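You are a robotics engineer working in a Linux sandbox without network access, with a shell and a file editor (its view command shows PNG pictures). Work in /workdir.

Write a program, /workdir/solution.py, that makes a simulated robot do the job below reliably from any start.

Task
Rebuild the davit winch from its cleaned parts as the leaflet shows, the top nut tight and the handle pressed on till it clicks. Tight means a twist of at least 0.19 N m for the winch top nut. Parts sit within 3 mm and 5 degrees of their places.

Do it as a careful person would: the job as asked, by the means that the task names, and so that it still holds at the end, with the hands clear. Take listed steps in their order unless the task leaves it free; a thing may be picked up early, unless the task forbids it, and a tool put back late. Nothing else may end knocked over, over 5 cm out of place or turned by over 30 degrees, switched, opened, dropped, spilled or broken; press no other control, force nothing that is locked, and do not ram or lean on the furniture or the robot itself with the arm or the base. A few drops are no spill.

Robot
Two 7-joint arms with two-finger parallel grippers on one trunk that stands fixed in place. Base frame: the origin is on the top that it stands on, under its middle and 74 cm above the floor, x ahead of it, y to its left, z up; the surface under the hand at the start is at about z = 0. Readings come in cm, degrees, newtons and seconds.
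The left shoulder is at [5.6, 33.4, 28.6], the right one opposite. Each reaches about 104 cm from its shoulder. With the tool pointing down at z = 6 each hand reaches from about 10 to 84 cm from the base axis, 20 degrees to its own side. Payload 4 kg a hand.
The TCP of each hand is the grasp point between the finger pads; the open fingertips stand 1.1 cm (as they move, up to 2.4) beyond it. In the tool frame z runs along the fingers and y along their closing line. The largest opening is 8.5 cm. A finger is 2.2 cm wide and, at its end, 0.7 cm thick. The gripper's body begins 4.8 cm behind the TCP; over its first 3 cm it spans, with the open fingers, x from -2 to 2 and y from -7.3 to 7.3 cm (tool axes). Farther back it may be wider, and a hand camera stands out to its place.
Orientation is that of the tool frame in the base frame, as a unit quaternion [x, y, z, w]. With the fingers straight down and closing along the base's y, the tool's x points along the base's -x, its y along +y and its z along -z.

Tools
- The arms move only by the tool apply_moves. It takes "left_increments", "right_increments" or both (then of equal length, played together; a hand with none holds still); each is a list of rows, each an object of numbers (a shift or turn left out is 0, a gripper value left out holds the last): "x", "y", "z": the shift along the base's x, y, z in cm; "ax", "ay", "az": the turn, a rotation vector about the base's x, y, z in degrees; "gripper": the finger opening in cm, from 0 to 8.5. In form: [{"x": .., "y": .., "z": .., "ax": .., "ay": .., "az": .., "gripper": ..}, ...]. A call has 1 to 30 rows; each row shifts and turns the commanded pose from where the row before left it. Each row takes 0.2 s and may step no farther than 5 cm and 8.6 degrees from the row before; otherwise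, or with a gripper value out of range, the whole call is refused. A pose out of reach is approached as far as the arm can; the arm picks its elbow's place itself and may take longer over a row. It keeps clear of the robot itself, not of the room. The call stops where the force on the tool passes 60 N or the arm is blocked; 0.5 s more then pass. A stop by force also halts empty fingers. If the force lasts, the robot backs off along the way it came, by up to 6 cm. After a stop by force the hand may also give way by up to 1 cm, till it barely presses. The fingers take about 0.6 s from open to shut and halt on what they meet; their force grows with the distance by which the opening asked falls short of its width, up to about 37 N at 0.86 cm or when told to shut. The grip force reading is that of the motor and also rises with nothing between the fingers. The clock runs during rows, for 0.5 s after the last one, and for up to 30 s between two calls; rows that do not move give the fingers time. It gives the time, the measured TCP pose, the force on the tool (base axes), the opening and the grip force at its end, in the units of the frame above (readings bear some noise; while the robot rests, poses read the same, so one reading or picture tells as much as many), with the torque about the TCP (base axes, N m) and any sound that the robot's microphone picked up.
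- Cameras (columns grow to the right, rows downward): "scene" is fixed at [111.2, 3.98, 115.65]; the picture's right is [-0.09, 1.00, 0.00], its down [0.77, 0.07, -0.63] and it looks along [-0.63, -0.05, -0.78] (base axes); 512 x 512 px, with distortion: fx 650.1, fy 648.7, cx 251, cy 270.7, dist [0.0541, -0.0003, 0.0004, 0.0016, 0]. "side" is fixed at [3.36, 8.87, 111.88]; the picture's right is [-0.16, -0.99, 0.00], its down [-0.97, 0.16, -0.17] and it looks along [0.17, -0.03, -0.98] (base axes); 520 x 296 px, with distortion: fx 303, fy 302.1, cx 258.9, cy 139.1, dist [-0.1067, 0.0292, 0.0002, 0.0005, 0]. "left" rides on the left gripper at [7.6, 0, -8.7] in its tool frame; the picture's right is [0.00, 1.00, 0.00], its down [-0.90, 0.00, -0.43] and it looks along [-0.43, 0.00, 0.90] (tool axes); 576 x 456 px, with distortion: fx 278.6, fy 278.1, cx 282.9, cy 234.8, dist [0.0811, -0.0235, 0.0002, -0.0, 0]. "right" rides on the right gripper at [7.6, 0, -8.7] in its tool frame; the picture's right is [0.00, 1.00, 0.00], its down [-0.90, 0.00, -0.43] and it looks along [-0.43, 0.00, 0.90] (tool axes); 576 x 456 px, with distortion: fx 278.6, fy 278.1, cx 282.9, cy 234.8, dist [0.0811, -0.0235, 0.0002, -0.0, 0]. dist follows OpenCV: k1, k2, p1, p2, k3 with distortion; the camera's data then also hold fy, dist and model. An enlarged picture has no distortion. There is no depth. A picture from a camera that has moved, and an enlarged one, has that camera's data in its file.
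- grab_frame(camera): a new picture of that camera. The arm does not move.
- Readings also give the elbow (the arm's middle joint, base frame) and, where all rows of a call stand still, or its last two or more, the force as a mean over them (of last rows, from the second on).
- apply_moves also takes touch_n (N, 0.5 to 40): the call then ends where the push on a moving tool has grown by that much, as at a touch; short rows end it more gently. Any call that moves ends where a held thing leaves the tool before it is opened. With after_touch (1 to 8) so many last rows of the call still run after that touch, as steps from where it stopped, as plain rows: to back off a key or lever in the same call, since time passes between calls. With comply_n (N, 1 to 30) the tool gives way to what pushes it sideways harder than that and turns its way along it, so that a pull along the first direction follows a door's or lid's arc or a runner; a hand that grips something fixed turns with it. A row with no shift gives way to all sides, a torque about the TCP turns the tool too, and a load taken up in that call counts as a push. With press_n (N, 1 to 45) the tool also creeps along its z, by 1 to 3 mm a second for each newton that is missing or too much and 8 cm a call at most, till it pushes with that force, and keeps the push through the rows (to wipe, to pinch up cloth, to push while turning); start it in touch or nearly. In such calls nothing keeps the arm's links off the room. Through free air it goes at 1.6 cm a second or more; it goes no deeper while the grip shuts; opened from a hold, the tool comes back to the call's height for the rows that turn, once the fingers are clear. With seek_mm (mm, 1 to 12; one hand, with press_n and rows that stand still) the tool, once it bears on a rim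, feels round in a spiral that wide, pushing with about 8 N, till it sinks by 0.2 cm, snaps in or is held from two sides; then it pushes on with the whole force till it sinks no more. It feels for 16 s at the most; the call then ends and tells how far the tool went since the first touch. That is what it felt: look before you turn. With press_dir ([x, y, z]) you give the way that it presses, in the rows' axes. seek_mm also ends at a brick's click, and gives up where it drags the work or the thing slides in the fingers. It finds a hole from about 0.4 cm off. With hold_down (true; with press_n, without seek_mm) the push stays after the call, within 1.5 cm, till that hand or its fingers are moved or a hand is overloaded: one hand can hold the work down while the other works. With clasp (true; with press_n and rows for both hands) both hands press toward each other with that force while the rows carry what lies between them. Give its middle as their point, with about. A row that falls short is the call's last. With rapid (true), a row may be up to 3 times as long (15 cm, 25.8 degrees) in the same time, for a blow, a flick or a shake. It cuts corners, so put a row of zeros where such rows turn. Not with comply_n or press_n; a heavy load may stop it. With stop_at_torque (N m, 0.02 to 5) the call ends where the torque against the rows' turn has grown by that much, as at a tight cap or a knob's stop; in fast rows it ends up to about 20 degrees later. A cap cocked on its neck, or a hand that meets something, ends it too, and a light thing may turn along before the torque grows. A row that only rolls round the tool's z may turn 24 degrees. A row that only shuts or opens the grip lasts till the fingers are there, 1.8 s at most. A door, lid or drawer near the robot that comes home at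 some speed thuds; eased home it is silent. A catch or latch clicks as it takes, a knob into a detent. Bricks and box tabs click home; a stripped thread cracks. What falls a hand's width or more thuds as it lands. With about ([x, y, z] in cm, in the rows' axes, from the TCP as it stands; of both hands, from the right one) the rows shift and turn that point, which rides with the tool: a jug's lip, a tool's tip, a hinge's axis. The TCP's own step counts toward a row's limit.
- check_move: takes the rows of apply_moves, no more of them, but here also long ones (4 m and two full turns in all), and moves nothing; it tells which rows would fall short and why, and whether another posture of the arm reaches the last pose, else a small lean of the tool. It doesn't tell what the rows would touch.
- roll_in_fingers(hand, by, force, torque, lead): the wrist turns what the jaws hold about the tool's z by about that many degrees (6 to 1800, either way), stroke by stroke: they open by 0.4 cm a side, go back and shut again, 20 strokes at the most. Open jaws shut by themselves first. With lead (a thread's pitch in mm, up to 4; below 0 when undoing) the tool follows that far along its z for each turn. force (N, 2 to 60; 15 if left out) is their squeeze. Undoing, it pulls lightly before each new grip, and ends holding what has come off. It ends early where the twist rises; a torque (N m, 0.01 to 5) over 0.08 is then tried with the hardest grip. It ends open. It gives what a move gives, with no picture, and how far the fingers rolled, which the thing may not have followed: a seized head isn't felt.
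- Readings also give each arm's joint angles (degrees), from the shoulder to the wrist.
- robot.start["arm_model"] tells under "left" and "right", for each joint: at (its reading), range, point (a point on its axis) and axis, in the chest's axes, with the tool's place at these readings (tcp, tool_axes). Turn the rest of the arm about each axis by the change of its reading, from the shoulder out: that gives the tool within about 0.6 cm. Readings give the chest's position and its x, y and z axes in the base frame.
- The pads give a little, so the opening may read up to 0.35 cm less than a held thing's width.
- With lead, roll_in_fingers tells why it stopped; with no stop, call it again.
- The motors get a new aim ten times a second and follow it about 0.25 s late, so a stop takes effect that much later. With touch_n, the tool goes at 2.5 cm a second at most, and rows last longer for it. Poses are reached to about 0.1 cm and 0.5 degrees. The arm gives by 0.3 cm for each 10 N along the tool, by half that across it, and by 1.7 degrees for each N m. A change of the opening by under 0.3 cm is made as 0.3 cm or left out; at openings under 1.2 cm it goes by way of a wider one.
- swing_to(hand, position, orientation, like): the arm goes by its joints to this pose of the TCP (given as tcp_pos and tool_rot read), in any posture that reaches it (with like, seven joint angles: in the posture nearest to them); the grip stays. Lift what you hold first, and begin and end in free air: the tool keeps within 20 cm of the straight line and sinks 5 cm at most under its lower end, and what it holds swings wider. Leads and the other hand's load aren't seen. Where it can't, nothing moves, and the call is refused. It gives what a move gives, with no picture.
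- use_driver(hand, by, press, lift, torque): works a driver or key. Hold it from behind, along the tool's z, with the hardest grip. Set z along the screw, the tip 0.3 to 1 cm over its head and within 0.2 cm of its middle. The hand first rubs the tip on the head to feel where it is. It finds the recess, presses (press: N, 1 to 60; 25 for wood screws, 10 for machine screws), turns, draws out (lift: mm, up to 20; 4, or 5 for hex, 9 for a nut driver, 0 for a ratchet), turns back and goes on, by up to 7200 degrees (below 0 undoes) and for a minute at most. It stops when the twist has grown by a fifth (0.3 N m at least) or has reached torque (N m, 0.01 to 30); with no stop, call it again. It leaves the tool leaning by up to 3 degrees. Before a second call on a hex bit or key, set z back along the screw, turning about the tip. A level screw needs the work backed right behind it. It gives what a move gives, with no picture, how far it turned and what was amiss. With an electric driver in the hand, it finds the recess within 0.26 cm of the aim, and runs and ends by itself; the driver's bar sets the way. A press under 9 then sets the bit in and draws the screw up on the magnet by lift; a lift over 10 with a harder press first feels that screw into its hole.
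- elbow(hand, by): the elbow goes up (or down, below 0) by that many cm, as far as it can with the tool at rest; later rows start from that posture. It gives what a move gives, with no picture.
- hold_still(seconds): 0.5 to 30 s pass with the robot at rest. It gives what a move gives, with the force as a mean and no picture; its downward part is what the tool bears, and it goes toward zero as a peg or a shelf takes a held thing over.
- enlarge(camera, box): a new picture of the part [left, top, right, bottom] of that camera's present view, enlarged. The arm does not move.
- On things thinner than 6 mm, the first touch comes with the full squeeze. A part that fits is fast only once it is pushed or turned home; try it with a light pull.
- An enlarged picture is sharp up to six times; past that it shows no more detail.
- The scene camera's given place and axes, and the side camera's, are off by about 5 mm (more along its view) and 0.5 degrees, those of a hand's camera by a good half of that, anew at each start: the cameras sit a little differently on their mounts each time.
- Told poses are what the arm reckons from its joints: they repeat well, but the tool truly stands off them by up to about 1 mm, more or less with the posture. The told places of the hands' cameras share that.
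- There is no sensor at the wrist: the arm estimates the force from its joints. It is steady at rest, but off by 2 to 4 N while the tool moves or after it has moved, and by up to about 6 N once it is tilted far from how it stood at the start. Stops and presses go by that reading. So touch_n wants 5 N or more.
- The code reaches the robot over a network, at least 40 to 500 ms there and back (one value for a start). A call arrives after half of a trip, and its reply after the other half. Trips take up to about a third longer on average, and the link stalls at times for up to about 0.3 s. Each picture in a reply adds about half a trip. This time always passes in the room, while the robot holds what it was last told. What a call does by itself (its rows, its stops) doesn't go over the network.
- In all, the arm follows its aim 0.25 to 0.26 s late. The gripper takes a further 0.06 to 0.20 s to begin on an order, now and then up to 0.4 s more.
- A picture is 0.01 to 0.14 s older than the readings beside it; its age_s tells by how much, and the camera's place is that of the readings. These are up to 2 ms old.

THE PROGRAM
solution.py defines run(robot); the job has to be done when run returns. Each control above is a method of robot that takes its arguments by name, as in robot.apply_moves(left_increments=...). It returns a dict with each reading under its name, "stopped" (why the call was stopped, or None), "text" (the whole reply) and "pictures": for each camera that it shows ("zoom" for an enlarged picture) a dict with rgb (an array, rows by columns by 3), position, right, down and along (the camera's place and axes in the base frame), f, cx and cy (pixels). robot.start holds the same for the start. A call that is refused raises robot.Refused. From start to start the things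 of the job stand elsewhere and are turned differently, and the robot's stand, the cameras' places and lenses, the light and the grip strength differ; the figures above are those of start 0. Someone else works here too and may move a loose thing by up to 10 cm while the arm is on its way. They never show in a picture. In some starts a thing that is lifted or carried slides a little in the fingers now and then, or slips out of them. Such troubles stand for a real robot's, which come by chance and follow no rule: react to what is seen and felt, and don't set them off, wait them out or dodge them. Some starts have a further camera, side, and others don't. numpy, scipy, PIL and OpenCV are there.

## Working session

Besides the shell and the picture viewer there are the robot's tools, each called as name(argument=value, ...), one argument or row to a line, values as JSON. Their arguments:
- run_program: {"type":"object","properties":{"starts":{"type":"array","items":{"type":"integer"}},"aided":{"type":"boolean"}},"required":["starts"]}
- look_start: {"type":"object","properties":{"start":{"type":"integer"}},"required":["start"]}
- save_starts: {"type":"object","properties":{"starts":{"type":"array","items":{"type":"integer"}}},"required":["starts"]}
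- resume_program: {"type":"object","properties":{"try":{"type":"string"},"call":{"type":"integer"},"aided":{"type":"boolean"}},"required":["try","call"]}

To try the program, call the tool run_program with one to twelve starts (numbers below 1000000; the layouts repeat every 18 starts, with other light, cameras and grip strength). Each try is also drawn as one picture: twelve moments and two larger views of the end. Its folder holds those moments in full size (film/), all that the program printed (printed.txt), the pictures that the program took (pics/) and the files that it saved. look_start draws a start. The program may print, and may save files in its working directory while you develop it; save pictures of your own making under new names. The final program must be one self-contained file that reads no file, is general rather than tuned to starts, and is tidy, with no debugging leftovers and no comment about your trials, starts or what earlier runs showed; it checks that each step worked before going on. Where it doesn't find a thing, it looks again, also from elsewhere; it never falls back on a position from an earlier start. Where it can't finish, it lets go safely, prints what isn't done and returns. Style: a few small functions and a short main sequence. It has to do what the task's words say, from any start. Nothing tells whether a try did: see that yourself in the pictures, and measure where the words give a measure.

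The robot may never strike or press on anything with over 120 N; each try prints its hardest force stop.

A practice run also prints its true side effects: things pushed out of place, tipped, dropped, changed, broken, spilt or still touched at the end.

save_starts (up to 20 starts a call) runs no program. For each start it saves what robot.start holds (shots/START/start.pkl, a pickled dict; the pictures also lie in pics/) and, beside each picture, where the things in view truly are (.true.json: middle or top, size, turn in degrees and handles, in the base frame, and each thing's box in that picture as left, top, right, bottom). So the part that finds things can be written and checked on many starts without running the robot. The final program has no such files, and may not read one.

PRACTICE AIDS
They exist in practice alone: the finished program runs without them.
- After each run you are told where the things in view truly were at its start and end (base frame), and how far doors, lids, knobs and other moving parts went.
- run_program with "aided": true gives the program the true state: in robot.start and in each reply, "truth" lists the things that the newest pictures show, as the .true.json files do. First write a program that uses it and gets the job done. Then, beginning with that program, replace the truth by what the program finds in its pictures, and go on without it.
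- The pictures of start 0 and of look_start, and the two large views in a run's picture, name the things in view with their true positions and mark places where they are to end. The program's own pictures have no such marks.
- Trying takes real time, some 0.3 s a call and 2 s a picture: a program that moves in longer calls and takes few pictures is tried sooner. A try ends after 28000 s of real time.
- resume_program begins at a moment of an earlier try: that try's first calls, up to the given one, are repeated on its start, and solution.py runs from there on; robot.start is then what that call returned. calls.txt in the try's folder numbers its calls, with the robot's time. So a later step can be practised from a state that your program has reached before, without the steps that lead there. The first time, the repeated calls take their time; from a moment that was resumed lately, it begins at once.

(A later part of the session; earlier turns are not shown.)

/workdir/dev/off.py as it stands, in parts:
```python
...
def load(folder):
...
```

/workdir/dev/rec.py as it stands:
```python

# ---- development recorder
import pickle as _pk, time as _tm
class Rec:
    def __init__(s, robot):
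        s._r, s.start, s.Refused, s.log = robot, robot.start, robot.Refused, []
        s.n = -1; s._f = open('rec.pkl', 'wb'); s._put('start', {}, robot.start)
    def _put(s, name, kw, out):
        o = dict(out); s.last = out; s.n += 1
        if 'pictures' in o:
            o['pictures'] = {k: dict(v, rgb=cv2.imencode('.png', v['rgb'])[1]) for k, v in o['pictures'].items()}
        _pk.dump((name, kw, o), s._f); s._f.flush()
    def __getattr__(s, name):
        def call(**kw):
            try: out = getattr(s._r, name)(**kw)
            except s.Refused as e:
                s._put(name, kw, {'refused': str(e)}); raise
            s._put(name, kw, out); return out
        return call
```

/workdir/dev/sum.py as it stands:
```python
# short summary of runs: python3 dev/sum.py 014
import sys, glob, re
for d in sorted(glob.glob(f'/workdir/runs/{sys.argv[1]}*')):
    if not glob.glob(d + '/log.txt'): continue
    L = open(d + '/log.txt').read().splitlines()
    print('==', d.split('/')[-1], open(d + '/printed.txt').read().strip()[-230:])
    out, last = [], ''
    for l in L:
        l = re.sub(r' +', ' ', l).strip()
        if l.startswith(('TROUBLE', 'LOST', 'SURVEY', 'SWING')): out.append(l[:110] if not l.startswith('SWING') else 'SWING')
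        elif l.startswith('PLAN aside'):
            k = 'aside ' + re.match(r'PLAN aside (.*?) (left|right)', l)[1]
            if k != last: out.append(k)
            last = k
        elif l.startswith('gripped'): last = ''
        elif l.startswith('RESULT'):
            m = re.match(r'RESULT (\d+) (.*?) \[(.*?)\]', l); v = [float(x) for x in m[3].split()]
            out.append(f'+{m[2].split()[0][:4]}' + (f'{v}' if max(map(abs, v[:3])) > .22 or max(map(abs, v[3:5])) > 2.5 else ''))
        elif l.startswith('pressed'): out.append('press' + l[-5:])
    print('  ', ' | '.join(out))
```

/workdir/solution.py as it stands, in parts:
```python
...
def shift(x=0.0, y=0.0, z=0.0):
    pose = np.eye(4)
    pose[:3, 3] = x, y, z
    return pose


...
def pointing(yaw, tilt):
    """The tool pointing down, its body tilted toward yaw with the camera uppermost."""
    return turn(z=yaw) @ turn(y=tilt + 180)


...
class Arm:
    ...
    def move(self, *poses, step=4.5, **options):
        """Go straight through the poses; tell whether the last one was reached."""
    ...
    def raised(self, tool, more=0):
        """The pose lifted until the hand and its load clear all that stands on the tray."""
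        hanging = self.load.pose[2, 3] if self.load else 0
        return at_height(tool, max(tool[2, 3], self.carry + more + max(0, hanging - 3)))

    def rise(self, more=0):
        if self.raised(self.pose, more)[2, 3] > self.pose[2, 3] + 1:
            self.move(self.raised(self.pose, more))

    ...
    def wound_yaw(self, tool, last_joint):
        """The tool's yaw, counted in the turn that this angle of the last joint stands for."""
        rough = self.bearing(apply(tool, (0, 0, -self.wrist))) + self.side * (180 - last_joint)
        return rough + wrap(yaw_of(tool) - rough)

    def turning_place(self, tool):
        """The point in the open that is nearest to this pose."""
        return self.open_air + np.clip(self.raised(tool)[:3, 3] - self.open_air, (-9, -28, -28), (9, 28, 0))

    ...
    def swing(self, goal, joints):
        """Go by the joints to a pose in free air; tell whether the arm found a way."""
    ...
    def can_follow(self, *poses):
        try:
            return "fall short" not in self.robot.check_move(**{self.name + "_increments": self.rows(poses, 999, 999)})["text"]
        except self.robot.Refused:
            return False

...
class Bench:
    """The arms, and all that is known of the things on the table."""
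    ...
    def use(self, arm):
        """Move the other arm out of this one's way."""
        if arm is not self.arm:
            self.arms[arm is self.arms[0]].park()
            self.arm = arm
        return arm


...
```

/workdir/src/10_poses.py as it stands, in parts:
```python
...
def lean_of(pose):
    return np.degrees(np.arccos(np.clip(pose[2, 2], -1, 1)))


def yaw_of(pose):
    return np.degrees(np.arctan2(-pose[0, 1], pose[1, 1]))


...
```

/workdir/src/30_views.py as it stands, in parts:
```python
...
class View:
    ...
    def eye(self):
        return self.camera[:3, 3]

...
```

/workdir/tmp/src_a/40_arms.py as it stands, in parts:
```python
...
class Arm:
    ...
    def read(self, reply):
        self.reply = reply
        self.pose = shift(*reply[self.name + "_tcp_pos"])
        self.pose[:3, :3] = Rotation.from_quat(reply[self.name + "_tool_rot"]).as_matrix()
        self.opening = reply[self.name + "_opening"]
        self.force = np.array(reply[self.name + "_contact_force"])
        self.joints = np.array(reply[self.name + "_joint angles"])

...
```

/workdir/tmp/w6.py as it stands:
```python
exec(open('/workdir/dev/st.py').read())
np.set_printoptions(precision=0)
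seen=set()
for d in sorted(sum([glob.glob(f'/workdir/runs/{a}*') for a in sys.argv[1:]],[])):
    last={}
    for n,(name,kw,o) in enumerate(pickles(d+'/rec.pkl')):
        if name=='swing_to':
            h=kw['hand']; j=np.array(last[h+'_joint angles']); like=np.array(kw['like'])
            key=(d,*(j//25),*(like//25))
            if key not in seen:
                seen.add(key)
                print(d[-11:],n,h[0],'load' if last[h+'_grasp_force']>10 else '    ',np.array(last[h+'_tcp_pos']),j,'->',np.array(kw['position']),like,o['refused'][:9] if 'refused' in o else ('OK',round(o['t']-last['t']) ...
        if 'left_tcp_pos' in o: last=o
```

```bash
cd /workdir && cat > tmp/x1.py <<'E'
# j2 sign changes
import sys,pickle,re,glob,numpy as np
exec(open('/workdir/src/10_poses.py').read()); np.set_printoptions(precision=0,suppress=True,linewidth=200)
def pickles(path):
    with open(path,'rb') as f:
        while True:
            try: yield pickle.load(f)
            except EOFError: return
def st(o,h):
    P=np.eye(4); P[:3,:3]=Rotation.from_quat(o[h+'_tool_rot']).as_matrix(); p=np.array(o[h+'_tcp_pos'])
    return f"{p} y{yaw_of(P):.0f} t{180-lean_of(P):.0f} j{np.array(o[h+'_joint angles'])}"
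for d in sorted(sum([glob.glob(f'/workdir/runs/{a}*') for a in sys.argv[1:]],[])):
    last=None
    for n,(name,kw,o) in enumerate(pickles(d+'/rec.pkl')):
        if 'left_tcp_pos' not in o: continue
        for h in 'left','right':
            j=o[h+'_joint angles']
            if last is None: print(d[-11:],'start',h[0],st(o,h))
            elif (j[1]<0)!=(last[h+'_joint angles'][1]<0):
                print('   ',n,name[:5],h[0],'L' if last[h+'_grasp_force']>10 else ' ',st(last,h),'->',st(o,h))
        last=o
E
OMP_NUM_THREADS=1 python3 tmp/x1.py 019 | cut -c1-190 | head -150
```

```text
019_start45 start l [41. 48. 39.] y0 t0 j[   4.    9.   33.   84.   -5.   89. -151.]
019_start45 start r [37.  5. 32.] y-0 t0 j[ 52.  25.   2.  71.  -1.  84. 130.]
    2 apply l   [41. 48. 39.] y0 t0 j[   4.    9.   33.   84.   -5.   89. -151.] -> [24. 57. 36.] y-180 t0 j[ 18.  -9.  63. 100.   8.  84.  43.]
    3 apply l   [24. 57. 36.] y-180 t0 j[ 18.  -9.  63. 100.   8.  84.  43.] -> [20. 78. 36.] y-180 t0 j[-37.  30.  66.  71. -28.  95.  96.]
    21 apply r   [36.  3. 24.] y90 t0 j[  88.   34.   62.   88.  -31.   77. -113.] -> [ 20. -78.  36.] y-180 t0 j[ 68. -53.  76.  71.  57. 112.  29.]
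    35 apply l   [36. 10. 24.] y-90 t0 j[  74.   16.   46.  105.  -12.   65. -114.] -> [38. 38. 32.] y-180 t5 j[ 49.  -5.  54. 108.   4.  70.   4.]
    69 apply l   [22. 37. 33.] y180 t10 j[ 46. -20.  40. 116.  11.  90. -10.] -> [38.  6. 32.] y-180 t5 j[ 60.  12.  23.  91.  -2.  73. -38.]
    84 apply l   [22.  6. 33.] y-180 t10 j[ 66.   5.  16.  99.  -9.  83. -48.] -> [20. 78. 36.] y180 t0 j[ 67. -46.  87.  70.  49. 106.  36.]
    101 swing l   [20. 78. 36.] y180 t0 j[ 67. -46.  87.  71.  49. 106.  36.] -> [14. 18. 28.] y-162 t60 j[ 136.   15.   11.  131.   30.   88. -158.]
    163 apply l   [40.  7. 12.] y11 t45 j[ 25.  55.   7.  71. -26.  95. 158.] -> [28. 38. 34.] y154 t0 j[ 32. -16.  33. 112.   9.  82.  25.]
    166 apply r   [ 20. -78.  36.] y180 t0 j[ 69. -53.  75.  70.  57. 113.  29.] -> [31. 16. 22.] y-45 t8 j[ 68.  35.  17.  75. -18.  70.  87.]
    197 apply r   [17. 32.  9.] y168 t26 j[ 83.  65.  40.  50. -60.  87. -60.] -> [ 20. -78.  36.] y-180 t0 j[ 70. -57.  69.  71.  62. 117.  26.]
    199 swing l   [20. 78. 36.] y-180 t0 j[ 69. -34. 110.  71.  32.  95.  48.] -> [17. 32. 28.] y6 t38 j[-64.  25. -82. 118.   6.  93. 147.]
    226 apply l L [28. 33. 22.] y37 t52 j[-54.  48. -57. 102.   4.  91. 134.] -> [32. 11. 22.] y-171 t0 j[-90. -61. -66. 110. -54. 100.  20.]
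    238 apply l   [34.  3. 12.] y-113 t52 j[ -82.  -67. -121.   81.   -7.   79. -113.] -> [20. 78. 36.] y-180 t0 j[-108.   52. -101.   68.   57.  112.   29.]
    240 apply r   [ 20. -78.  36.] y-180 t0 j[ 70. -57.  69.  71.  62. 117.  26.] -> [45. 19. 22.] y-48 t37 j[ 42.  53.  14.  51. -48.  87. 107.]
    266 apply r   [36.  5. 14.] y-60 t52 j[ 27.  44.   8. 104. -65.  68. 146.] -> [ 22. -65.  36.] y-180 t0 j[ 57. -38.  76.  91.  37.  98.  21.]
    269 apply l   [20. 78. 36.] y-180 t0 j[-108.   52. -101.   68.   57.  112.   29.] -> [34. 21. 10.] y-109 t38 j[-102.  -40. -141.  120.   15.   45. -126.]
    295 apply l   [27. 41. 22.] y-124 t0 j[-115.  -23.  -68.  127.  -24.   64.    4.] -> [24. 44. 10.] y-108 t26 j[-78.  34. -42. 126.   9.  50. -43.]
    312 apply r   [ 20. -78.  36.] y-180 t0 j[ 67. -46.  88.  71.  48. 105.  36.] -> [27. 36. 18.] y-125 t38 j[ 91.  43.  20.  82.   4.  22. -28.]
    342 apply r   [17. 25. 22.] y-180 t12 j[ 79.  45.  13.  56. -20.  84. -66.] -> [ 20. -78.  36.] y180 t0 j[ 67. -49.  82.  71.  52. 108.  33.]
    344 apply l   [20. 78. 36.] y-180 t0 j[-76.  22.  -6.  69.   2.  89.  71.] -> [22. 37. 33.] y180 t10 j[-55. -14. -31. 114.  -3.  88.  25.]
    350 apply l   [22. 37. 33.] y-180 t10 j[-55. -14. -31. 114.  -3.  88.  25.] -> [20. 78. 36.] y180 t0 j[-76.  22.  -4.  69.   2.  89.  72.]
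    352 apply r   [ 20. -78.  36.] y180 t0 j[ 67. -49.  82.  71.  52. 108.  33.] -> [13. 21. 22.] y-49 t37 j[ 63.  28.  -1. 100. -48.  48. 100.]
    549 apply r   [36.  6. 23.] y130 t1 j[ 65.  29.  18.  83.  -9.  70. -95.] -> [ 20. -78.  36.] y-180 t0 j[ 67. -48.  84.  71.  51. 108.  34.]
    551 apply l   [20. 78. 36.] y180 t0 j[-75.  22.  -4.  69.   1.  89.  72.] -> [ 26. -15.  10.] y-90 t0 j[ -80.  -59. -110.   86.  -57.   75. -114.]
    578 apply l L [36.  6. 24.] y-90 t0 j[-90. -38. -97. 100. -39.  78. -90.] -> [20. 78. 36.] y180 t0 j[-48.  25.  42.  70. -16.  91.  87.]
019_start46 start l [30. 46. 43.] y-0 t0 j[ -51.   -6.  -20.   90.   -2.   96. -148.]
019_start46 start r [38.  3. 33.] y-0 t0 j[ 51.  24.   4.  73.  -2.  84. 132.]
    3 apply l   [24. 57. 36.] y-180 t0 j[-36.  -2.  17.  99.   0.  83.  53.] -> [20. 78. 36.] y-180 t0 j[-56.  23.  28.  70. -10.  90.  82.]
    21 apply r   [36.  3. 24.] y90 t0 j[  88.   34.   63.   88.  -31.   76. -112.] -> [ 20. -78.  36.] y-180 t0 j[ 68. -52.  76.  71.  56. 112.  30.]
    35 apply l   [36. 10. 24.] y-90 t0 j[  39.   13.    1.  104.   -0.   63. -128.] -> [38. 37. 32.] y-180 t5 j[ -7.  -1.   2. 106.  -1.  70.   9.]
    67 apply l   [22. 38. 33.] y-180 t10 j[-11. -12.   1. 114.   2.  88.  12.] -> [38.  6. 32.] y-180 t5 j[ 18.  14. -31.  90.  12.  74. -51.]
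    108 apply r   [ 38. -25.  32.] y-180 t5 j[ 70.  -2.  53. 106.   4.  71. -18.] -> [22.  7. 33.] y180 t10 j[ 88.  22.  40.  81. -21.  89. -48.]
    116 apply r   [38.  6. 32.] y180 t5 j[ 79.  28.  43.  73. -16.  82. -38.] -> [ 20. -78.  36.] y180 t0 j[ 67. -46.  87.  71.  48. 105.  35.]
    118 apply l   [20. 78. 36.] y180 t0 j[-43.  26.  51.  71. -20.  92.  90.] -> [22. 37. 33.] y-180 t10 j[  3. -13.  12. 115.   4.  88.   7.]
    138 apply l   [38. 37. 32.] y180 t5 j[  4.  -2.  12. 106.  -1.  70.   9.] -> [30. 35. 10.] y-99 t61 j[  56.   49.    7.  131.   46.   57. -175.]
    159 apply l   [35.  5. 12.] y-115 t60 j[  87.   59.   28.   85.   20.   82. -138.] -> [31. 35. 22.] y116 t0 j[ 23.  -1.  26. 126.   0.  56.  68.]
    160 apply l   [31. 35. 22.] y116 t0 j[ 23.  -1.  26. 126.   0.  56.  68.] -> [30. 45. 10.] y75 t45 j[-47.  44.   2. 106. -20.  73. 167.]
    185 apply l   [40.  7. 12.] y11 t44 j[  1.  64. -47.  70.   9.  90. 128.] -> [28. 38. 34.] y153 t0 j[-31. -12. -14. 110.  -3.  81.  45.]
    186 apply l   [28. 38. 34.] y153 t0 j[-31. -12. -14. 110.  -3.  81.  45.] -> [20. 78. 36.] y-180 t0 j[-64.  22.  14.  70.  -6.  89.  78.]
    188 apply r   [ 20. -78.  36.] y180 t0 j[ 67. -46.  87.  71.  48. 105.  35.] -> [26.  0. 24.] y-27 t0 j[ 86.  16.  34. 103. -10.  64. 104.]
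    213 apply r   [34. 10. 12.] y114 t38 j[  98.   77.   82.   60.  -38.  100. -102.] -> [ 20. -78.  36.] y180 t0 j[ 86. -24. 149.  70.  12.  90.  65.]
    216 apply l   [20. 78. 36.] y-180 t0 j[-64.  22.  14.  70.  -6.  89.  77.] -> [26. 41. 24.] y-24 t0 j[ -63.   -9.  -35.  126.   -6.   62. -124.]
    217 apply l   [26. 41. 24.] y-24 t0 j[ -63.   -9.  -35.  126.   -6.   62. -124.] -> [17. 40.  9.] y5 t45 j[  -2.   40.   18.  127.   -1.   58. -163.]
    278 apply l   [22.  7. 33.] y180 t10 j[ 37.   6. -16.  98.  -6.  83. -51.] -> [38. 37. 32.] y-180 t5 j[  7.  -1.  16. 106.  -1.  71.   9.]
    287 apply l   [38. 37. 32.] y-180 t5 j[  7.  -1.  16. 106.  -1.  71.   9.] -> [20. 78. 36.] y180 t0 j[-45.  25.  47.  71. -19.  91.  89.]
    289 apply r   [ 20. -78.  36.] y180 t0 j[ 86. -24. 149.  70.  12.  90.  65.] -> [ 38. -25.  32.] y180 t5 j[ 96.  27. 112. 107. -26.  80.  22.]
    294 apply r   [ 38. -25.  32.] y180 t5 j[ 96.  27. 113. 107. -26.  80.  22.] -> [ 20. -78.  36.] y-180 t0 j[ 86. -24. 149.  70.  12.  89.  66.]
    296 apply l   [20. 78. 36.] y180 t0 j[-45.  25.  47.  71. -19.  91.  89.] -> [22. 38. 33.] y-180 t10 j[ -0. -12.   9. 114.   4.  88.   8.]
    304 apply l   [22. 38. 33.] y-180 t10 j[ -0. -12.   9. 114.   4.  88.   9.] -> [33. 21. 10.] y-109 t38 j[  49.   35.   -8.  121.   41.   58. -161.]
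    332 apply r   [ 20. -78.  36.] y-180 t0 j[ 86. -24. 149.  70.  12.  89.  66.] -> [16. 19.  9.] y171 t0 j[  62.   46.  -29.   86.   25.   54. -107.]
    373 apply r   [32.  6. 14.] y179 t38 j[  81.   32.    1.  113.   58.   45. -127.] -> [ 20. -78.  36.] y-180 t0 j[ 70. -57.  69.  71.  62. 118.  26.]
    379 apply l   [20. 39. 11.] y161 t26 j[ -2.  22.   3. 136.  13.  47.  13.] -> [20. 40. 10.] y122 t37 j[ 68. -38. 131. 142.   4.  39. 113.]
    392 apply l L [20. 40. 22.] y121 t37 j[ 48. -16. 110. 132. -12.  68. 122.] -> [37.  4. 22.] y-67 t0 j[ 90.  62. 108. 100. -59. 100. -95.]
    462 apply l   [47. 39. 24.] y138 t0 j[ 4. 18. 17. 98. -5. 65. 56.] -> [38. 37. 32.] y180 t5 j[ 11.  -2.  19. 106.  -0.  70.   9.]
    467 apply l   [38. 37. 32.] y180 t5 j[ 11.  -2.  19. 106.  -0.  70.   9.] -> [47. 40. 10.] y-176 t0 j[  3.  30.  17. 110. -13.  42.  18.]
    561 swing r   [ 40. -20.  42.] y165 t0 j[137. -18.  95.  80.  18.  98. -54.] -> [36.  6. 28.] y-165 t0 j[ 53.  27.  -0.  77.   0.  77. -38.]
    575 apply r   [22.  7. 33.] y180 t10 j[ 61.  19.  -2.  80.  -8.  85. -61.] -> [ 20. -78.  36.] y-180 t0 j[ 67. -46.  87.  71.  48. 105.  35.]
    577 apply l   [20. 78. 36.] y-180 t0 j[-38.  30.  62.  71. -26.  94.  95.] -> [38. 37. 32.] y-180 t5 j[ 30.  -3.  37. 107.   1.  70.   7.]
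    581 apply l   [38. 37. 32.] y-180 t5 j[ 30.  -3.  38. 107.   1.  70.   7.] -> [20. 78. 36.] y180 t0 j[-39.  29.  60.  71. -24.  94.  94.]
019_start47 start l [42. 35. 37.] y-0 t0 j[  61.   14.   81.   90.  -14.   88. -159.]
019_start47 start r [45. -8. 32.] y-0 t0 j[ 19.  23. -21.  76.   8.  82. 141.]
    2 apply l   [42. 35. 37.] y-0 t0 j[  61.   14.   81.   90.  -14.   88. -159.] -> [24. 57. 36.] y180 t1 j[ 73. -55.  49. 100.  43. 115. -18.]
    21 apply r   [35. -8. 24.] y90 t0 j[  63.   14.   28.  103.   -7.   64. -123.] -> [ 20. -78.  36.] y-180 t0 j[ 67. -47.  85.  71.  50. 106.  34.]
    23 apply l   [20. 78. 36.] y-180 t0 j[ 68. -52.  77.  71.  56. 112.  30.] -> [35.  1. 24.] y90 t30 j[ 48.  12.  23. 117. -46.  47.  95.]
    35 apply l   [35. -2. 24.] y-90 t0 j[  94.   39.   76.   91.  -38.   80. -104.] -> [37. 26. 32.] y180 t5 j[ 83.  -7.  63. 108.   8.  71. -22.]
    66 apply l   [21. 26. 32.] y-180 t10 j[ 79. -20.  42. 116.   7.  88. -41.] -> [37. -5. 32.] y180 t5 j[ 79.  26.  41.  76. -14.  80. -39.]
    80 apply l   [21. -5. 33.] y-180 t10 j[ 88.  19.  38.  84. -19.  87. -49.] -> [20. 78. 36.] y180 t0 j[ 68. -51.  79.  71.  55. 111.  31.]
    95 apply r   [ 21. -36.  33.] y-180 t10 j[ 64. -27.  44. 116.  14.  92. -25.] -> [23. 10.  9.] y160 t60 j[  94.   58.   -7.   89.   55.   83. -154.]
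    187 apply r   [32. -1. 12.] y139 t60 j[  85.   52.    4.   96.   45.   78. -152.] -> [ 20. -78.  36.] y180 t0 j[ 70. -57.  69.  71.  62. 118.  26.]
    215 swing l L [29. 18. 28.] y31 t45 j[141. -75.  68. 104.  25.  93.  69.] -> [33. -9. 28.] y-117 t45 j[  78.   51.   11.   48.   25.  112. -130.]
    306 apply l   [31. -5. 14.] y180 t39 j[  98.   32.   23.  118.   50.   35. -121.] -> [20. 78. 36.] y180 t0 j[ 70. -57.  69.  71.  62. 118.  26.]
    308 apply r   [ 20. -78.  36.] y180 t0 j[ 70. -57.  69.  71.  62. 117.  26.] -> [28. 28. 10.] y115 t0 j[  73.   56.    8.   54.   -7.   70. -132.]
    544 apply r   [35. -5. 23.] y-172 t1 j[ 63.  18.  26. 101.  -9.  64. -26.] -> [ 20. -78.  36.] y-180 t0 j[ 66. -43.  92.  71.  45. 102.  38.]
    546 apply l   [20. 78. 36.] y180 t1 j[ 67. -46.  87.  71.  49. 105.  35.] -> [ 25. -27.  21.] y-90 t0 j[  74.   49.    3.   49.   -2.   83. -161.]
    578 apply l L [35. -5. 24.] y-90 t0 j[  55.   26.    4.   86.   -2.   68. -140.] -> [20. 78. 36.] y-180 t0 j[ 66. -40.  97.  71.  41. 100.  41.]
019_start48 start l [36. 29. 35.] y-0 t0 j[123. -43.  61. 101.  37. 101. 117.]
019_start48 start r [38.  1. 30.] y0 t0 j[ 46.  22.  -1.  81.   0.  77. 133.]
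    21 apply r   [36. -2. 25.] y90 t0 j[  84.   26.   56.   95.  -22.   71. -114.] -> [ 20. -78.  36.] y180 t0 j[ 68. -52.  76.  71.  56. 112.  29.]
    23 apply l   [20. 78. 36.] y180 t0 j[ 66. -42.  93.  71.  44. 102.  39.] -> [36.  8. 24.] y90 t30 j[ 38.   9.  22. 120. -43.  51. 102.]
    35 apply l   [36.  5. 24.] y-90 t0 j[  93.   31.   74.  100.  -30.   74. -101.] -> [38. 32. 32.] y-180 t5 j[ 70.  -8.  63. 108.   8.  70. -10.]
    64 apply l   [22. 32. 33.] y-180 t10 j[ 65. -22.  42. 116.  10.  90. -27.] -> [38.  1. 32.] y180 t5 j[ 73.  18.  36.  86.  -8.  76. -37.]
    79 apply l   [22.  1. 33.] y-180 t10 j[ 80.  10.  29.  93. -12.  84. -49.] -> [20. 78. 36.] y180 t0 j[ 68. -50.  80.  71.  54. 110.  32.]
    95 apply r   [ 22. -30.  33.] y-180 t10 j[ 72. -22.  42. 116.   9.  90. -34.] -> [16.  2.  9.] y177 t0 j[ 84.  27.  13. 120. -11.  34. -66.]
    188 apply r   [33.  5. 12.] y141 t51 j[  97.   54.   29.   87.   24.   69. -127.] -> [ 20. -78.  36.] y-180 t0 j[ 70. -57.  69.  71.  62. 118.  26.]
    232 swing l L [22. 30. 28.] y6 t52 j[134. -74.  73. 110.  16. 108.  91.] -> [33. -2. 28.] y-139 t53 j[  93.   37.   21.   84.   34.   88. -124.]
    245 apply l   [33. -2. 12.] y-137 t52 j[  93.   52.   21.   90.   30.   71. -137.] -> [20. 78. 36.] y-180 t0 j[ 70. -57.  69.  70.  62. 117.  26.]
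    247 apply r   [ 20. -78.  36.] y-180 t0 j[ 70. -57.  69.  71.  62. 118.  26.] -> [44. 15. 22.] y-48 t37 j[ 40.  49.  14.  60. -47.  84. 112.]
    282 apply r   [22.  1. 33.] y180 t10 j[ 98.  17.  54.  90. -21.  87. -42.] -> [ 38. -30.  32.] y-180 t5 j[ 89. -13.  70. 108.  15.  72. -23.]
    311 apply l   [22. 32. 33.] y-180 t10 j[ 49. -18.  34. 116.   7.  89. -18.] -> [33. 16. 10.] y-109 t38 j[  71.   38.   17.  113.   23.   56. -143.]
    344 apply l   [22.  2. 33.] y180 t10 j[ 57.  10.   1.  93.  -8.  83. -54.] -> [38. 32. 32.] y180 t5 j[ 27.  -3.  25. 107.   1.  70.  -2.]
    371 apply r   [ 22. -30.  33.] y180 t10 j[ 67. -21.  39. 116.   8.  89. -32.] -> [37. 11. 10.] y-82 t0 j[ 69.  44.  24.  84. -19.  57.  58.]
    393 apply r   [21.  2. 33.] y-130 t10 j[ 89.  19.  36.  83. -12.  91.  -4.] -> [ 20. -78.  36.] y-180 t0 j[ 66. -46.  86.  71.  49. 106.  35.]
    395 apply l   [20. 78. 36.] y-180 t0 j[ 67. -36. 104.  71.  36.  97.  45.] -> [40. 38. 32.] y130 t5 j[ 35.   4.  50. 102.  -8.  74.  68.]
    404 apply l   [40. 38. 32.] y130 t5 j[ 35.   4.  50. 102.  -8.  74.  68.] -> [21. 31. 33.] y130 t10 j[ 47. -18.  20. 117.  10.  89.  21.]
    443 apply r   [ 20. -78.  36.] y-180 t0 j[ 66. -46.  86.  71.  49. 106.  35.] -> [26.  3. 24.] y-30 t0 j[ 83.  19.  30.  99. -10.  65. 100.]
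019_start49 start l [45. 39. 36.] y-0 t0 j[  33.   15.   56.   85.  -12.   87. -157.]
019_start49 start r [46.  4. 37.] y-0 t0 j[ 44.  34.   3.  49.  -2.  97. 138.]
    2 apply l   [45. 39. 36.] y-0 t0 j[  33.   15.   56.   85.  -12.   87. -157.] -> [24. 57. 36.] y180 t0 j[ 54. -35.  64. 100.  31.  96.   9.]
    21 apply r   [30. -7. 24.] y90 t0 j[  93.   15.   58.  108.  -14.   64. -120.] -> [ 20. -78.  36.] y180 t0 j[ 68. -52.  76.  72.  56. 112.  29.]
    23 apply l   [20. 78. 36.] y-180 t0 j[ 66. -46.  87.  71.  48. 105.  36.] -> [31.  3. 24.] y90 t30 j[ 56.   6.  27. 124. -44.  44.  92.]
    35 apply l   [31. -0. 24.] y-90 t0 j[  99.   28.   68.   98.  -27.   72. -114.] -> [33. 27. 32.] y-180 t5 j[ 91. -22.  55. 113.  21.  76. -42.]
    70 apply l   [17. 27. 33.] y-180 t10 j[ 85. -30.  36. 120.   8.  91. -55.] -> [33. -4. 32.] y180 t5 j[ 87.  21.  44.  84. -11.  77. -43.]
    85 apply l   [17. -4. 33.] y180 t10 j[ 96.  14.  40.  90. -17.  84. -54.] -> [20. 78. 36.] y-180 t0 j[ 67. -50.  81.  71.  53. 109.  32.]
    100 apply r   [ 17. -35.  33.] y-180 t10 j[ 56. -30.  32. 120.  10.  94. -29.] -> [11.  7.  9.] y178 t0 j[ 78.  31.  -7. 112.   6.  38. -90.]
    296 swing l L [35. 16. 50.] y-4 t0 j[149. -23.  81.  67.  25. 115. 126.] -> [28. -7. 28.] y-138 t45 j[  84.   38.    1.   74.   35.   96. -130.]
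    357 apply l   [33. -0. 14.] y60 t38 j[ -8.  42. -49. 113. -13.  35.  98.] -> [28. 26. 22.] y-132 t0 j[ 14.  -4.  -5. 128.  -0.  56. -66.]
    358 apply l   [28. 26. 22.] y-132 t0 j[ 14.  -4.  -5. 128.  -0.  56. -66.] -> [20. 34. 10.] y-81 t45 j[  50.   35.    0.  138.   29.   51. -175.]
    382 apply l   [26. -4. 14.] y179 t43 j[ 110.   33.   26.  122.   52.   38. -132.] -> [20. 78. 36.] y180 t0 j[ 67. -47.  85.  71.  49. 106.  34.]
    543 apply l   [20. 78. 36.] y180 t0 j[ 67. -47.  85.  71.  49. 106.  34.] -> [ 30. -30.  14.] y115 t0 j[ 73.  61.  14.  37. -12.  83.   1.]
    598 apply l L [31. -4. 24.] y-90 t0 j[  64.   22.   11.   93.   -5.   66. -141.] -> [20. 78. 36.] y180 t0 j[ 66. -47.  85.  71.  49. 106.  35.]
019_start50 start l [32. 33. 41.] y-0 t0 j[ -81.  -17.  -55.   93.  -14.   97. -154.]
019_start50 start r [37. -5. 35.] y-0 t0 j[ 34.  15. -10.  81.   3.  84. 136.]
    3 apply l   [24. 57. 36.] y180 t0 j[-48.  -2.   6.  99.   0.  83.  54.] -> [20. 78. 36.] y-180 t0 j[-65.  22.  13.  70.  -5.  89.  77.]
    21 apply r   [37. -3. 24.] y90 t0 j[  71.   22.   38.   96.  -14.   67. -120.] -> [ 20. -78.  36.] y180 t0 j[ 66. -46.  86.  71.  48. 106.  35.]
    50 apply l   [39. 31. 32.] y180 t5 j[-13.   1. -17. 104.   0.  70.  -3.] -> [23. 31. 33.] y180 t10 j[-13. -11. -14. 113.  -3.  87.  -0.]
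    61 apply l   [23. 31. 33.] y180 t10 j[-13. -11. -14. 113.  -3.  87.  -0.] -> [39. -0. 32.] y-180 t5 j[ 23.  24. -38.  79.  19.  80. -61.]
    86 apply r   [ 39. -31.  32.] y-180 t5 j[ 82.  -5.  75. 106.   6.  70.  -8.] -> [17. 34. 18.] y-23 t52 j[ 63.  62.   8.  51. -59.  85. 114.]
    181 apply r   [34.  4. 12.] y139 t52 j[ 102.   58.   42.   88.   14.   66. -120.] -> [ 20. -78.  36.] y180 t0 j[ 70. -57.  69.  71.  62. 118.  26.]
    209 apply l   [35. -4. 12.] y-116 t38 j[  79.   51.   20.   77.   14.   78. -133.] -> [20. 78. 36.] y180 t0 j[ 66. -42.  94.  71.  43. 102.  40.]
    211 apply r   [ 20. -78.  36.] y180 t0 j[ 70. -57.  69.  71.  62. 117.  26.] -> [45. 15. 22.] y-83 t45 j[ 37.  35.   6.  93. -62.  50. 106.]
    234 apply r   [38. -1. 14.] y-60 t52 j[ 10.  43.  -5. 105. -53.  64. 145.] -> [ 22. -70.  36.] y-180 t0 j[ 59. -25. 102.  85.  24.  89.  44.]
    262 apply l   [39.  4. 14.] y60 t52 j[150. -68. 110. 105.  13.  48.  89.] -> [28. 17. 22.] y-149 t0 j[148.   0. 117. 124.  -1.  56. -62.]
    300 apply l   [43. 16.  7.] y-119 t0 j[ 46.  36.  33. 113. -31.  39. -55.] -> [20. 78. 36.] y-180 t0 j[ 67. -46.  87.  71.  48. 106.  36.]
    302 apply r   [ 20. -78.  36.] y-180 t0 j[ 68. -35. 109.  71.  33.  96.  48.] -> [43. 16. 10.] y155 t38 j[  62.   58.  -20.   69.   58.   75. -125.]
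```

```bash
cd /workdir && OMP_NUM_THREADS=1 python3 tmp/w6.py 019 | cut -c1-200; python3 dev/sum.py 019
```

```text
019_start45 101 l      [20. 78. 36.] [ 67. -46.  87.  71.  49. 106.  36.] -> [14. 18. 28.] [ 153.   58.   36.  136.   12.   41. -148.] ('OK', 11, array([ 136.,   15.,   11.,  131.,   30.,   88., -158.
019_start45 117 l load [14. 18. 28.] [ 162.   18.   44.  131.   28.   83. -148.] -> [35.  5. 28.] [  82.   50.   20.   83.   28.   92. -138.] ('OK', 5, array([  86.,   44.,   27.,   80.,   28.,   98.,
019_start45 199 l      [20. 78. 36.] [ 69. -34. 110.  71.  32.  95.  48.] -> [17. 32. 28.] [-35.  42. -47. 134.  21.  56. 142.] ('OK', 10, array([-64.,  25., -82., 118.,   6.,  93., 147.]))
019_start46 529 r load [ 45. -26.  28.] [138. -30. 103.  96.  30.  78. -55.] -> [35.  6. 28.] [ 53.  30.  -0.  86.   0.  64. -69.] it found 
019_start46 531 r load [ 35. -16.  50.] [148. -15.  96.  67.  16. 111. -61.] -> [ 35. -16.  50.] [ 30.   5.  -0.  65.   0. 109.  -0.] it found 
019_start46 533 r load [ 35. -16.  50.] [148. -15.  96.  67.  16. 111. -61.] -> [35.  6. 28.] [ 53.  30.  -0.  86.   0.  64. -69.] it found 
019_start46 556 r load [ 45. -26.  28.] [138. -30. 104.  96.  29.  78. -54.] -> [36.  6. 28.] [ 53.  30.  -0.  86.   0.  64. -38.] it found 
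019_start46 561 r      [ 40. -20.  42.] [137. -18.  95.  80.  18.  98. -54.] -> [36.  6. 28.] [ 53.  29.  -0.  84.   0.  67. -38.] ('OK', 6, array([ 53.,  27.,  -0.,  77.,   0.,  77., -38.]))
019_start47 215 l load [29. 18. 28.] [141. -75.  68. 104.  25.  93.  69.] -> [33. -9. 28.] [  75.   63.   -0.   60.   28.   94. -146.] ('OK', 11, array([  78.,   51.,   11.,   48.,   25.,  112., -130.
019_start48 207 l load [32.  3. 28.] [ 174.  -38.   90.   98.   39.   84. -109.] -> [33. -3. 28.] [  83.   61.   17.   73.   21.   86. -141.] it found 
019_start48 209 l load [35. 16. 50.] [148. -22.  83.  67.  24. 114. -76.] -> [35. 16. 50.] [ 30.   5.  -0.  65.   0. 109.  -0.] it found 
019_start48 211 l load [35. 16. 50.] [148. -22.  83.  67.  24. 114. -76.] -> [33. -3. 28.] [  83.   61.   17.   73.   21.   86. -141.] it found 
019_start48 232 l load [22. 30. 28.] [134. -74.  73. 110.  16. 108.  91.] -> [33. -2. 28.] [  92.   55.   18.   91.   32.   68. -139.] ('OK', 13, array([  93.,   37.,   21.,   84.,   34.,   88., -124.
019_start48 427 l load [21. 25. 28.] [138. -24. 110. 113.   3.  92. 146.] -> [31.  1. 28.] [  79.   32.   -0.  130.   77.   38. -149.] it found 
019_start48 429 l load [35. 16. 50.] [149. -11. 104.  67.  12. 110. 140.] -> [35. 16. 50.] [ 30.   5.  -0.  65.   0. 109.  -0.] it found 
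019_start48 431 l load [35. 16. 50.] [149. -11. 104.  67.  12. 110. 140.] -> [31.  1. 28.] [  79.   32.   -0.  130.   77.   38. -149.] it found 
019_start48 566 l load [55. 37. 28.] [141. -36. 123.  78.  30.  82. -18.] -> [36.  1. 28.] [ 47.  22.  -0.  97.  -0.  61. -47.] it found 
019_start48 568 l load [35. 16. 50.] [152.  -9. 110.  67.   9. 110. -38.] -> [35. 16. 50.] [ 30.   5.  -0.  65.   0. 109.  -0.] it found 
019_start48 570 l load [35. 16. 50.] [152.  -9. 110.  67.   9. 110. -38.] -> [36.  1. 28.] [ 47.  22.  -0.  97.  -0.  61. -47.] it found 
019_start48 590 l load [55. 37. 28.] [141. -36. 121.  78.  30.  83. -18.] -> [35.  1. 28.] [ 47.  22.  -0.  97.  -0.  61. -76.] it found 
019_start48 594 l load [35. 16. 50.] [152. -10. 110.  67.  10. 110. -38.] -> [35.  1. 28.] [ 47.  22.  -0.  97.  -0.  61. -76.] it found 
019_start48 615 l load [55. 37. 28.] [141. -36. 122.  78.  30.  82. -18.] -> [35.  1. 28.] [ 47.  22.  -0.  97.  -0.  61. -16.] it found 
019_start48 619 l load [35. 16. 50.] [151. -10. 110.  67.   9. 110. -38.] -> [35.  1. 28.] [ 47.  22.  -0.  97.  -0.  61. -16.] it found 
019_start48 642 l load [55. 37. 28.] [142. -35. 123.  78.  29.  82. -17.] -> [35.  1. 28.] [  47.   22.   -0.   97.   -0.   61. -107.] it found 
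019_start48 646 l load [35. 16. 50.] [151. -10. 109.  67.  10. 110. -38.] -> [35.  1. 28.] [  47.   22.   -0.   97.   -0.   61. -107.] it found 
019_start48 666 l load [55. 37. 28.] [142. -36. 123.  78.  30.  82. -17.] -> [36.  1. 28.] [47. 22. -0. 97.  0. 61. 13.] it found 
019_start48 670 l load [35. 16. 50.] [152.  -9. 112.  67.   9. 110. -37.] -> [36.  1. 28.] [47. 22. -0. 97.  0. 61. 13.] it found 
019_start48 693 l load [55. 37. 28.] [142. -35. 123.  78.  29.  82. -17.] -> [36.  1. 28.] [47. 22. -0. 97.  0. 61. 43.] it found 
019_start48 697 l load [35. 16. 50.] [153. -10. 111.  66.  10. 110. -38.] -> [36.  1. 28.] [47. 22. -0. 97.  0. 61. 43.] it found 
019_start48 718 l load [55. 37. 28.] [142. -35. 124.  78.  29.  82. -16.] -> [35.  1. 28.] [  47.   22.   -0.   97.    0.   61. -137.] it found 
019_start48 722 l load [35. 16. 50.] [152.  -9. 111.  67.   9. 110. -37.] -> [35.  1. 28.] [  47.   22.   -0.   97.    0.   61. -137.] it found 
019_start48 742 l load [55. 37. 28.] [142. -36. 123.  78.  29.  82. -18.] -> [35.  1. 28.] [47. 22. -0. 97.  0. 61. 73.] it found 
019_start48 746 l load [35. 16. 50.] [152. -10. 110.  66.   9. 110. -38.] -> [35.  1. 28.] [47. 22. -0. 97.  0. 61. 73.] it found 
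019_start48 767 l load [55. 36. 28.] [142. -35. 124.  78.  29.  82. -18.] -> [36.  1. 28.] [ 47.  22.  -0.  97.  -0.  61. 103.] it found 
019_start48 771 l load [35. 16. 50.] [152.  -9. 112.  67.   9. 110. -38.] -> [36.  1. 28.] [ 47.  22.  -0.  97.  -0.  61. 103.] it found 
019_start48 792 l load [55. 37. 28.] [143. -35. 126.  78.  28.  82. -17.] -> [35.  1. 28.] [ 47.  22.  -0.  97.   1.  61. 133.] it found 
019_start48 796 l load [35. 16. 50.] [153.  -9. 113.  67.   9. 109. -38.] -> [35.  1. 28.] [ 47.  22.  -0.  97.   1.  61. 133.] it found 
019_start48 818 l load [55. 36. 28.] [142. -35. 124.  78.  29.  82. -17.] -> [36.  1. 28.] [ 24.  25. -33.  97.  15.  62. 149.] it found 
019_start48 822 l load [35. 16. 50.] [153.  -9. 112.  67.   8. 110. -37.] -> [36.  1. 28.] [ 24.  25. -33.  97.  15.  62. 149.] it found 
019_start48 844 l load [55. 36. 28.] [142. -36. 124.  78.  29.  82. -17.] -> [35.  1. 28.] [  84.   32.   57.   97.  -29.   67. -139.] it found 
019_start48 848 l load [35. 16. 50.] [152.  -8. 112.  67.   8. 109. -36.] -> [35.  1. 28.] [  84.   32.   57.   97.  -29.   67. -139.] it found 
019_start49 201 r      [28.  0. 28.] [  74.   39.  -24.   88. -130. -107.   30.] -> [ 20. -78.  36.] [-73.  22.   0.  69.  -0.  89.  73.] ('OK', 15, array([-72.,  22.,   1.,  69.,  -0.,  89.,  73.]))
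019_start49 220 l load [12. 23. 28.] [145. -59.  70. 124.   9.  89.  92.] -> [29. -7. 28.] [  86.   61.   17.   67.   14.   88. -141.] it found 
019_start49 222 l load [35. 16. 50.] [149. -23.  82.  67.  25. 114. 127.] -> [35. 16. 50.] [ 30.   5.  -0.  65.   0. 109.  -0.] it found 
019_start49 224 l load [35. 16. 50.] [149. -23.  82.  67.  25. 114. 127.] -> [29. -7. 28.] [  86.   61.   17.   67.   14.   88. -141.] it found 
019_start49 244 l load [12. 23. 28.] [138. -40.  85. 124.   2.  87. 118.] -> [28. -7. 28.] [  84.   53.   -0.   84.   36.   76. -145.] it found 
019_start49 246 l load [35. 16. 50.] [149. -23.  81.  67.  25. 115. 126.] -> [35. 16. 50.] [ 30.   5.  -0.  65.   0. 109.  -0.] it found 
019_start49 248 l load [35. 16. 50.] [149. -23.  81.  67.  25. 115. 126.] -> [28. -7. 28.] [  84.   53.   -0.   84.   36.   76. -145.] it found 
019_start49 268 l load [12. 23. 28.] [138. -41.  83. 124.   2.  87. 117.] -> [29. -7. 28.] [  86.   60.   17.   68.   15.   88. -142.] it found 
== 019_start45 The winch is rebuilt: the top nut is tight and the handle has clicked.
   SURVEY 16 lacks [] call 97 | SWING | SWING | +larg | +smal | +smal | aside small gear | SWING | +smal | +carr | +pawl | aside pawl | +pawl | aside pawl | TROUBLE the pawl is not where it should be call 339 | +pawl | +bear | +spac | +bear | +drum | +top | +top | +hand | pressFalse | press True
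== 019_start46 Stopped: the top plate could not be fitted. Not fitted: top plate, top nut, handle.
   SURVEY 14 lacks ['large gear', 'pawl'] call 97 | +larg | +smal | +smal | +smal | +carr | +pawl | aside pawl | +pawl | aside pawl | +pawl | +bear | +spac | TROUBLE the bearing is not in the fingers call 458 | +bear | +drum | SWING | SWING | SWING | TROUBLE the arm does not get there call 534 | SWING | LOST the top plate is not in the fingers call 557 [ 39.79 -20.39 39.87] | SWING | +top[-3.44, -1.03, -8.57, -3.14, 1.95, 0.6] | TROUBLE the top plate does not sit right call 565 | TROUBLE no top plate is within reach call 565 | TROUBLE no top plate is within reach call 586 | TROUBLE no top plate is within reach call 591 | TROUBLE no top plate is within reach call 596 | TROUBLE no top plate is within reach call 601 | TROUBLE no top plate is within reach call 606 | TROUBLE no top plate is within reach call 611 | TROUBLE no top plate is within reach call 616 | TROUBLE no top plate is within reach call 621 | TROUBLE no top plate is within reach call 626
== 019_start47 The winch is rebuilt: the top nut is tight and the handle has clicked.
   SURVEY 15 lacks [] call 93 | +larg | +smal | aside small gear | +smal | aside small gear | SWING | +smal | +carr | +pawl | +pawl | aside pawl | TROUBLE the pawl is not in the fingers call 330 | aside pawl | +pawl | +bear | +spac | +bear | TROUBLE the drum is not in the fingers call 465 | +drum | +top | +top | +hand | pressFalse | press True
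== 019_start48 Stopped: the bearing could not be fitted. Not fitted: bearing, drum, top plate, top nut, handle.
   SURVEY 15 lacks ['pawl'] call 93 | aside large gear | +larg | +smal | +smal | SWING | SWING | SWING | TROUBLE the arm does not get there call 212 | SWING | +smal | +carr | +pawl | aside pawl | TROUBLE the pawl is not in the fingers call 379 | SWING | SWING | SWING | TROUBLE the arm does not get there call 432 | +pawl | aside pawl | +pawl | +bear | +spac | SWING | SWING | SWING | TROUBLE the arm does not get there call 571 | SWING | SWING | SWING | TROUBLE the arm does not get there call 595 | SWING | SWING | SWING | TROUBLE the arm does not get there call 620 | SWING | SWING | SWING | TROUBLE the arm does not get there call 647 | SWING | SWING | SWING | TROUBLE the arm does not get there call 671 | SWING | SWING | SWING | TROUBLE the arm does not get there call 698 | SWING | SWING | SWING | TROUBLE the arm does not get there call 723 | SWING | SWING | SWING | TROUBLE the arm does not get there call 747 | SWING | SWING | SWING | TROUBLE the arm does not get there call 772 | SWING | SWING | SWING | TROUBLE the arm does not get there call 797 | SWING | SWING | SWING | TROUBLE the arm does not get there call 823 | SWING | SWING | SWING | TROUBLE the arm does not get there call 849
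== 019_start49 The winch is rebuilt: the top nut is tight and the handle has clicked.
   SURVEY 15 lacks [] call 98 | aside large gear | +larg | +smal | +smal | SWING | SWING | SWING | SWING | TROUBLE the arm does not get there call 225 | SWING | SWING | SWING | TROUBLE the arm does not get there call 249 | SWING | SWING | SWING | TROUBLE the arm does not get there call 273 | SWING | SWING | +smal | +carr | +pawl | +pawl | aside pawl | +pawl | +bear | +spac | +bear | +drum | +top | +top | +hand | pressFalse | press True
== 019_start50 The winch is rebuilt: the top nut is tight and the handle has clicked.
   SURVEY 15 lacks [] call 84 | aside large gear | +larg | +smal | +smal | +smal | +carr | +pawl | +pawl | aside pawl | +pawl | +bear | +spac | +bear | +drum | +top | +top | aside handle | +hand | pressFalse | press True
```

```bash
cd /workdir && cat > tmp/x2.py <<'E'
import sys,pickle,re,glob,numpy as np
def pickles(path):
    with open(path,'rb') as f:
        while True:
            try: yield pickle.load(f)
            except EOFError: return
out=[]
for r,ns in ('019_start48',(207,232,427,566)),('019_start49',(220,244)),('019_start46',(529,)),('019_start47',(215,)):
    last=None
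    for n,(name,kw,o) in enumerate(pickles(f'runs/{r}/rec.pkl')):
        if n in ns:
            h=kw['hand']; out.append((h,last[h+'_tcp_pos'],last[h+'_tool_rot'],last[h+'_joint angles'],np.round(kw['position'],2).tolist(),np.round(kw['orientation'],4).tolist(),np.round(kw['like'],1).tolist()))
            if 'refused' in o and n in (207,): print(o['refused'],file=sys.stderr)
        if 'left_tcp_pos' in o: last=o
print('CASES =',out)
E
python3 tmp/x2.py > tmp/cases.py; cat dev/truth.py | head -40
cat > tmp/test_branch.py <<'E'

def P(pos, quat):
    m = shift(*pos); m[:3, :3] = Rotation.from_quat(quat).as_matrix(); return m

def route_via(arm, goal, joints, via):
    yaws = arm.wound_yaw(arm.pose, arm.joints[6]), arm.wound_yaw(goal, joints[6])
    start, end = arm.raised(arm.pose), arm.raised(goal)
    turning = np.linspace(*np.c_[(via, arm.turning_place(end)), yaws], int(abs(yaws[1] - yaws[0]) / 40) + 2)
    return [start, *[shift(x, y, z) @ pointing(yaw, 0) for x, y, z, yaw in turning], end, goal]

def run(robot):
    np.set_printoptions(precision=0, suppress=True)
    robot = Rec(robot)
    bench = Bench(robot)
    for h, p, q, j, gp, gq, like in CASES:
        arm = bench.arms[h == 'right']
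        bench.use(arm)
        start, goal, like = P(p, q), P(gp, gq), np.array(like)
        arm.rise(14)
        if not arm.swing(shift(z=4) @ start, np.array(j)):
            print('no swing'); continue
        print('CASE', h, np.array(p), arm.joints, '->', np.array(gp), like, 'direct', arm.can_follow(*arm.route(goal, like)))
        good = []
        for via in (22, 33, 33), (20, 33, 40), (22, 25, 33), (22, 20, 40), (18, 20, 45), (24, 42, 33), (16, 33, 50), (28, 20, 33):
            via = np.array(via) * (1, arm.side, 1)
            ok = arm.can_follow(*route_via(arm, goal, like, via))
            print('   via', via, ok, '' if ok else robot.last.get('text', '')[:150].replace('\n', ' '))
            good += [via] * ok
        via = good[0] if good else np.array([22, 33 * arm.side, 33])
        route = route_via(arm, goal, like, via)
        print('   go', via, arm.move(*route[:2]), arm.joints)
        if not good:
            arm.read(robot.elbow(hand=h, by=20)); print('   elbow', arm.joints)
        print('   on', arm.move(*route[2:]), arm.joints)
E
cat src/*.py dev/rec.py dev/truth.py tmp/cases.py tmp/test_branch.py > solution.py; python3 -m py_compile solution.py
```

```text
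# ---- development: logging against the true state
np.set_printoptions(precision=2, suppress=True, linewidth=200)
KINDS = {'large winch gear': LARGE_GEAR, 'small winch gear': SMALL_GEAR, 'gear carrier': CARRIER, 'winch pawl': PAWL, 'roller bearing': BEARING,
         'bearing spacer': SPACER, 'winch drum': DRUM, 'winch top plate': PLATE, 'winch top nut': NUT, 'winch handle': HANDLE, 'winch pedestal': PEDESTAL}
def part_of(t):
    k = KINDS[t['name']]
    yaw = 0 if not k.period else t['yaw'] + (90 if k in (CARRIER, PEDESTAL) else 0)
    return Part(k, shift(*t['centre']) @ turn(z=yaw) @ shift(*-k.shape.middle))
def fmt(x):
    if isinstance(x, (float, np.floating)): return f'{x:.2f}'
    if isinstance(x, tuple): return '(' + ' '.join(map(fmt, x)) + ')'
    return str(x)
def log(*a):
    with open('log.txt', 'a') as f: print(*map(fmt, a), file=f)
def truth_near(bench, point, kind=None):
    ts = [t for t in bench.robot.last.get('truth', []) if t['name'] in KINDS and (kind is None or KINDS[t['name']] is kind)]
    return min(ts, key=lambda t: norm(np.subtract(t['centre'], point))) if ts else None
def versus(bench, part, kind=None):
    t = truth_near(bench, part.middle, kind)
    return t and f"true {KINDS[t['name']].name} off {part.middle - t['centre']} tilt {t['tilt']} yaw {t['yaw']}"
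def log_found(bench, view, point, flat, leaning, part):
    if part is None: return log('  found nothing', point)
    log('  found' if part.support > LIKELY else '  reject', bench.robot.n, part.kind.name, part.support, part.middle, 'lean', round(lean_of(part.pose)), 'yaw', round(yaw_of(part.pose)), versus(bench, part),
        '|', *[f'{p.kind.name[:7]}{"L" if lean_of(p.pose) > 45 else ""}:{p.support:.2f}' for p in flat], 'ev', max(e for e, p in leaning))
def log_held(bench, view, part, seen, what='  held'):
    log(what, bench.robot.n, part.kind.name, seen.support, difference(part.pose, seen.pose), versus(bench, seen, part.kind))
def log_plan(bench, way):
    place = way.goal @ way.grasp
    log('PLAN', 'direct' if way.direct else 'aside', way.part.kind.name, way.arm.name, way.cost, way.part.middle, 'tilt', round(180 - lean_of(way.hold.tool)), 'w', way.hold.width, 'yaw', round(yaw_of(way.hold.tool)), round(yaw_of(place)), place[:3, 3], 'call', bench.robot.n, 't', way.arm.reply['t'])
def log_survey(bench):
    log('SURVEY', len(bench.parts), 'lacks', [k.name for k in SMALL_KINDS + BIG_KINDS if bench.lacks(k)], 'call', bench.robot.n)
ALL = {k.name: k for k in KINDS.values()}
def dump(bench, what, **more):
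    """Saves the bench's state, for working on it offline."""
    state = dict(what=what, n=bench.robot.n, base=bench.base, parts=[(p.kind.name, p.pose, p.support, p.seated) for p in bench.parts],
                 leaflet=[bench.leaflet], mounts=[a.mount for a in bench.arms],
                 arm=bench.arm and bench.arm.name, step=STEPS.index(bench.step), poses=[a.pose for a in bench.arms], **more)
    with open('state.pkl', 'ab') as f: _pk.dump(state, f)it found no way there; nothing moved
```

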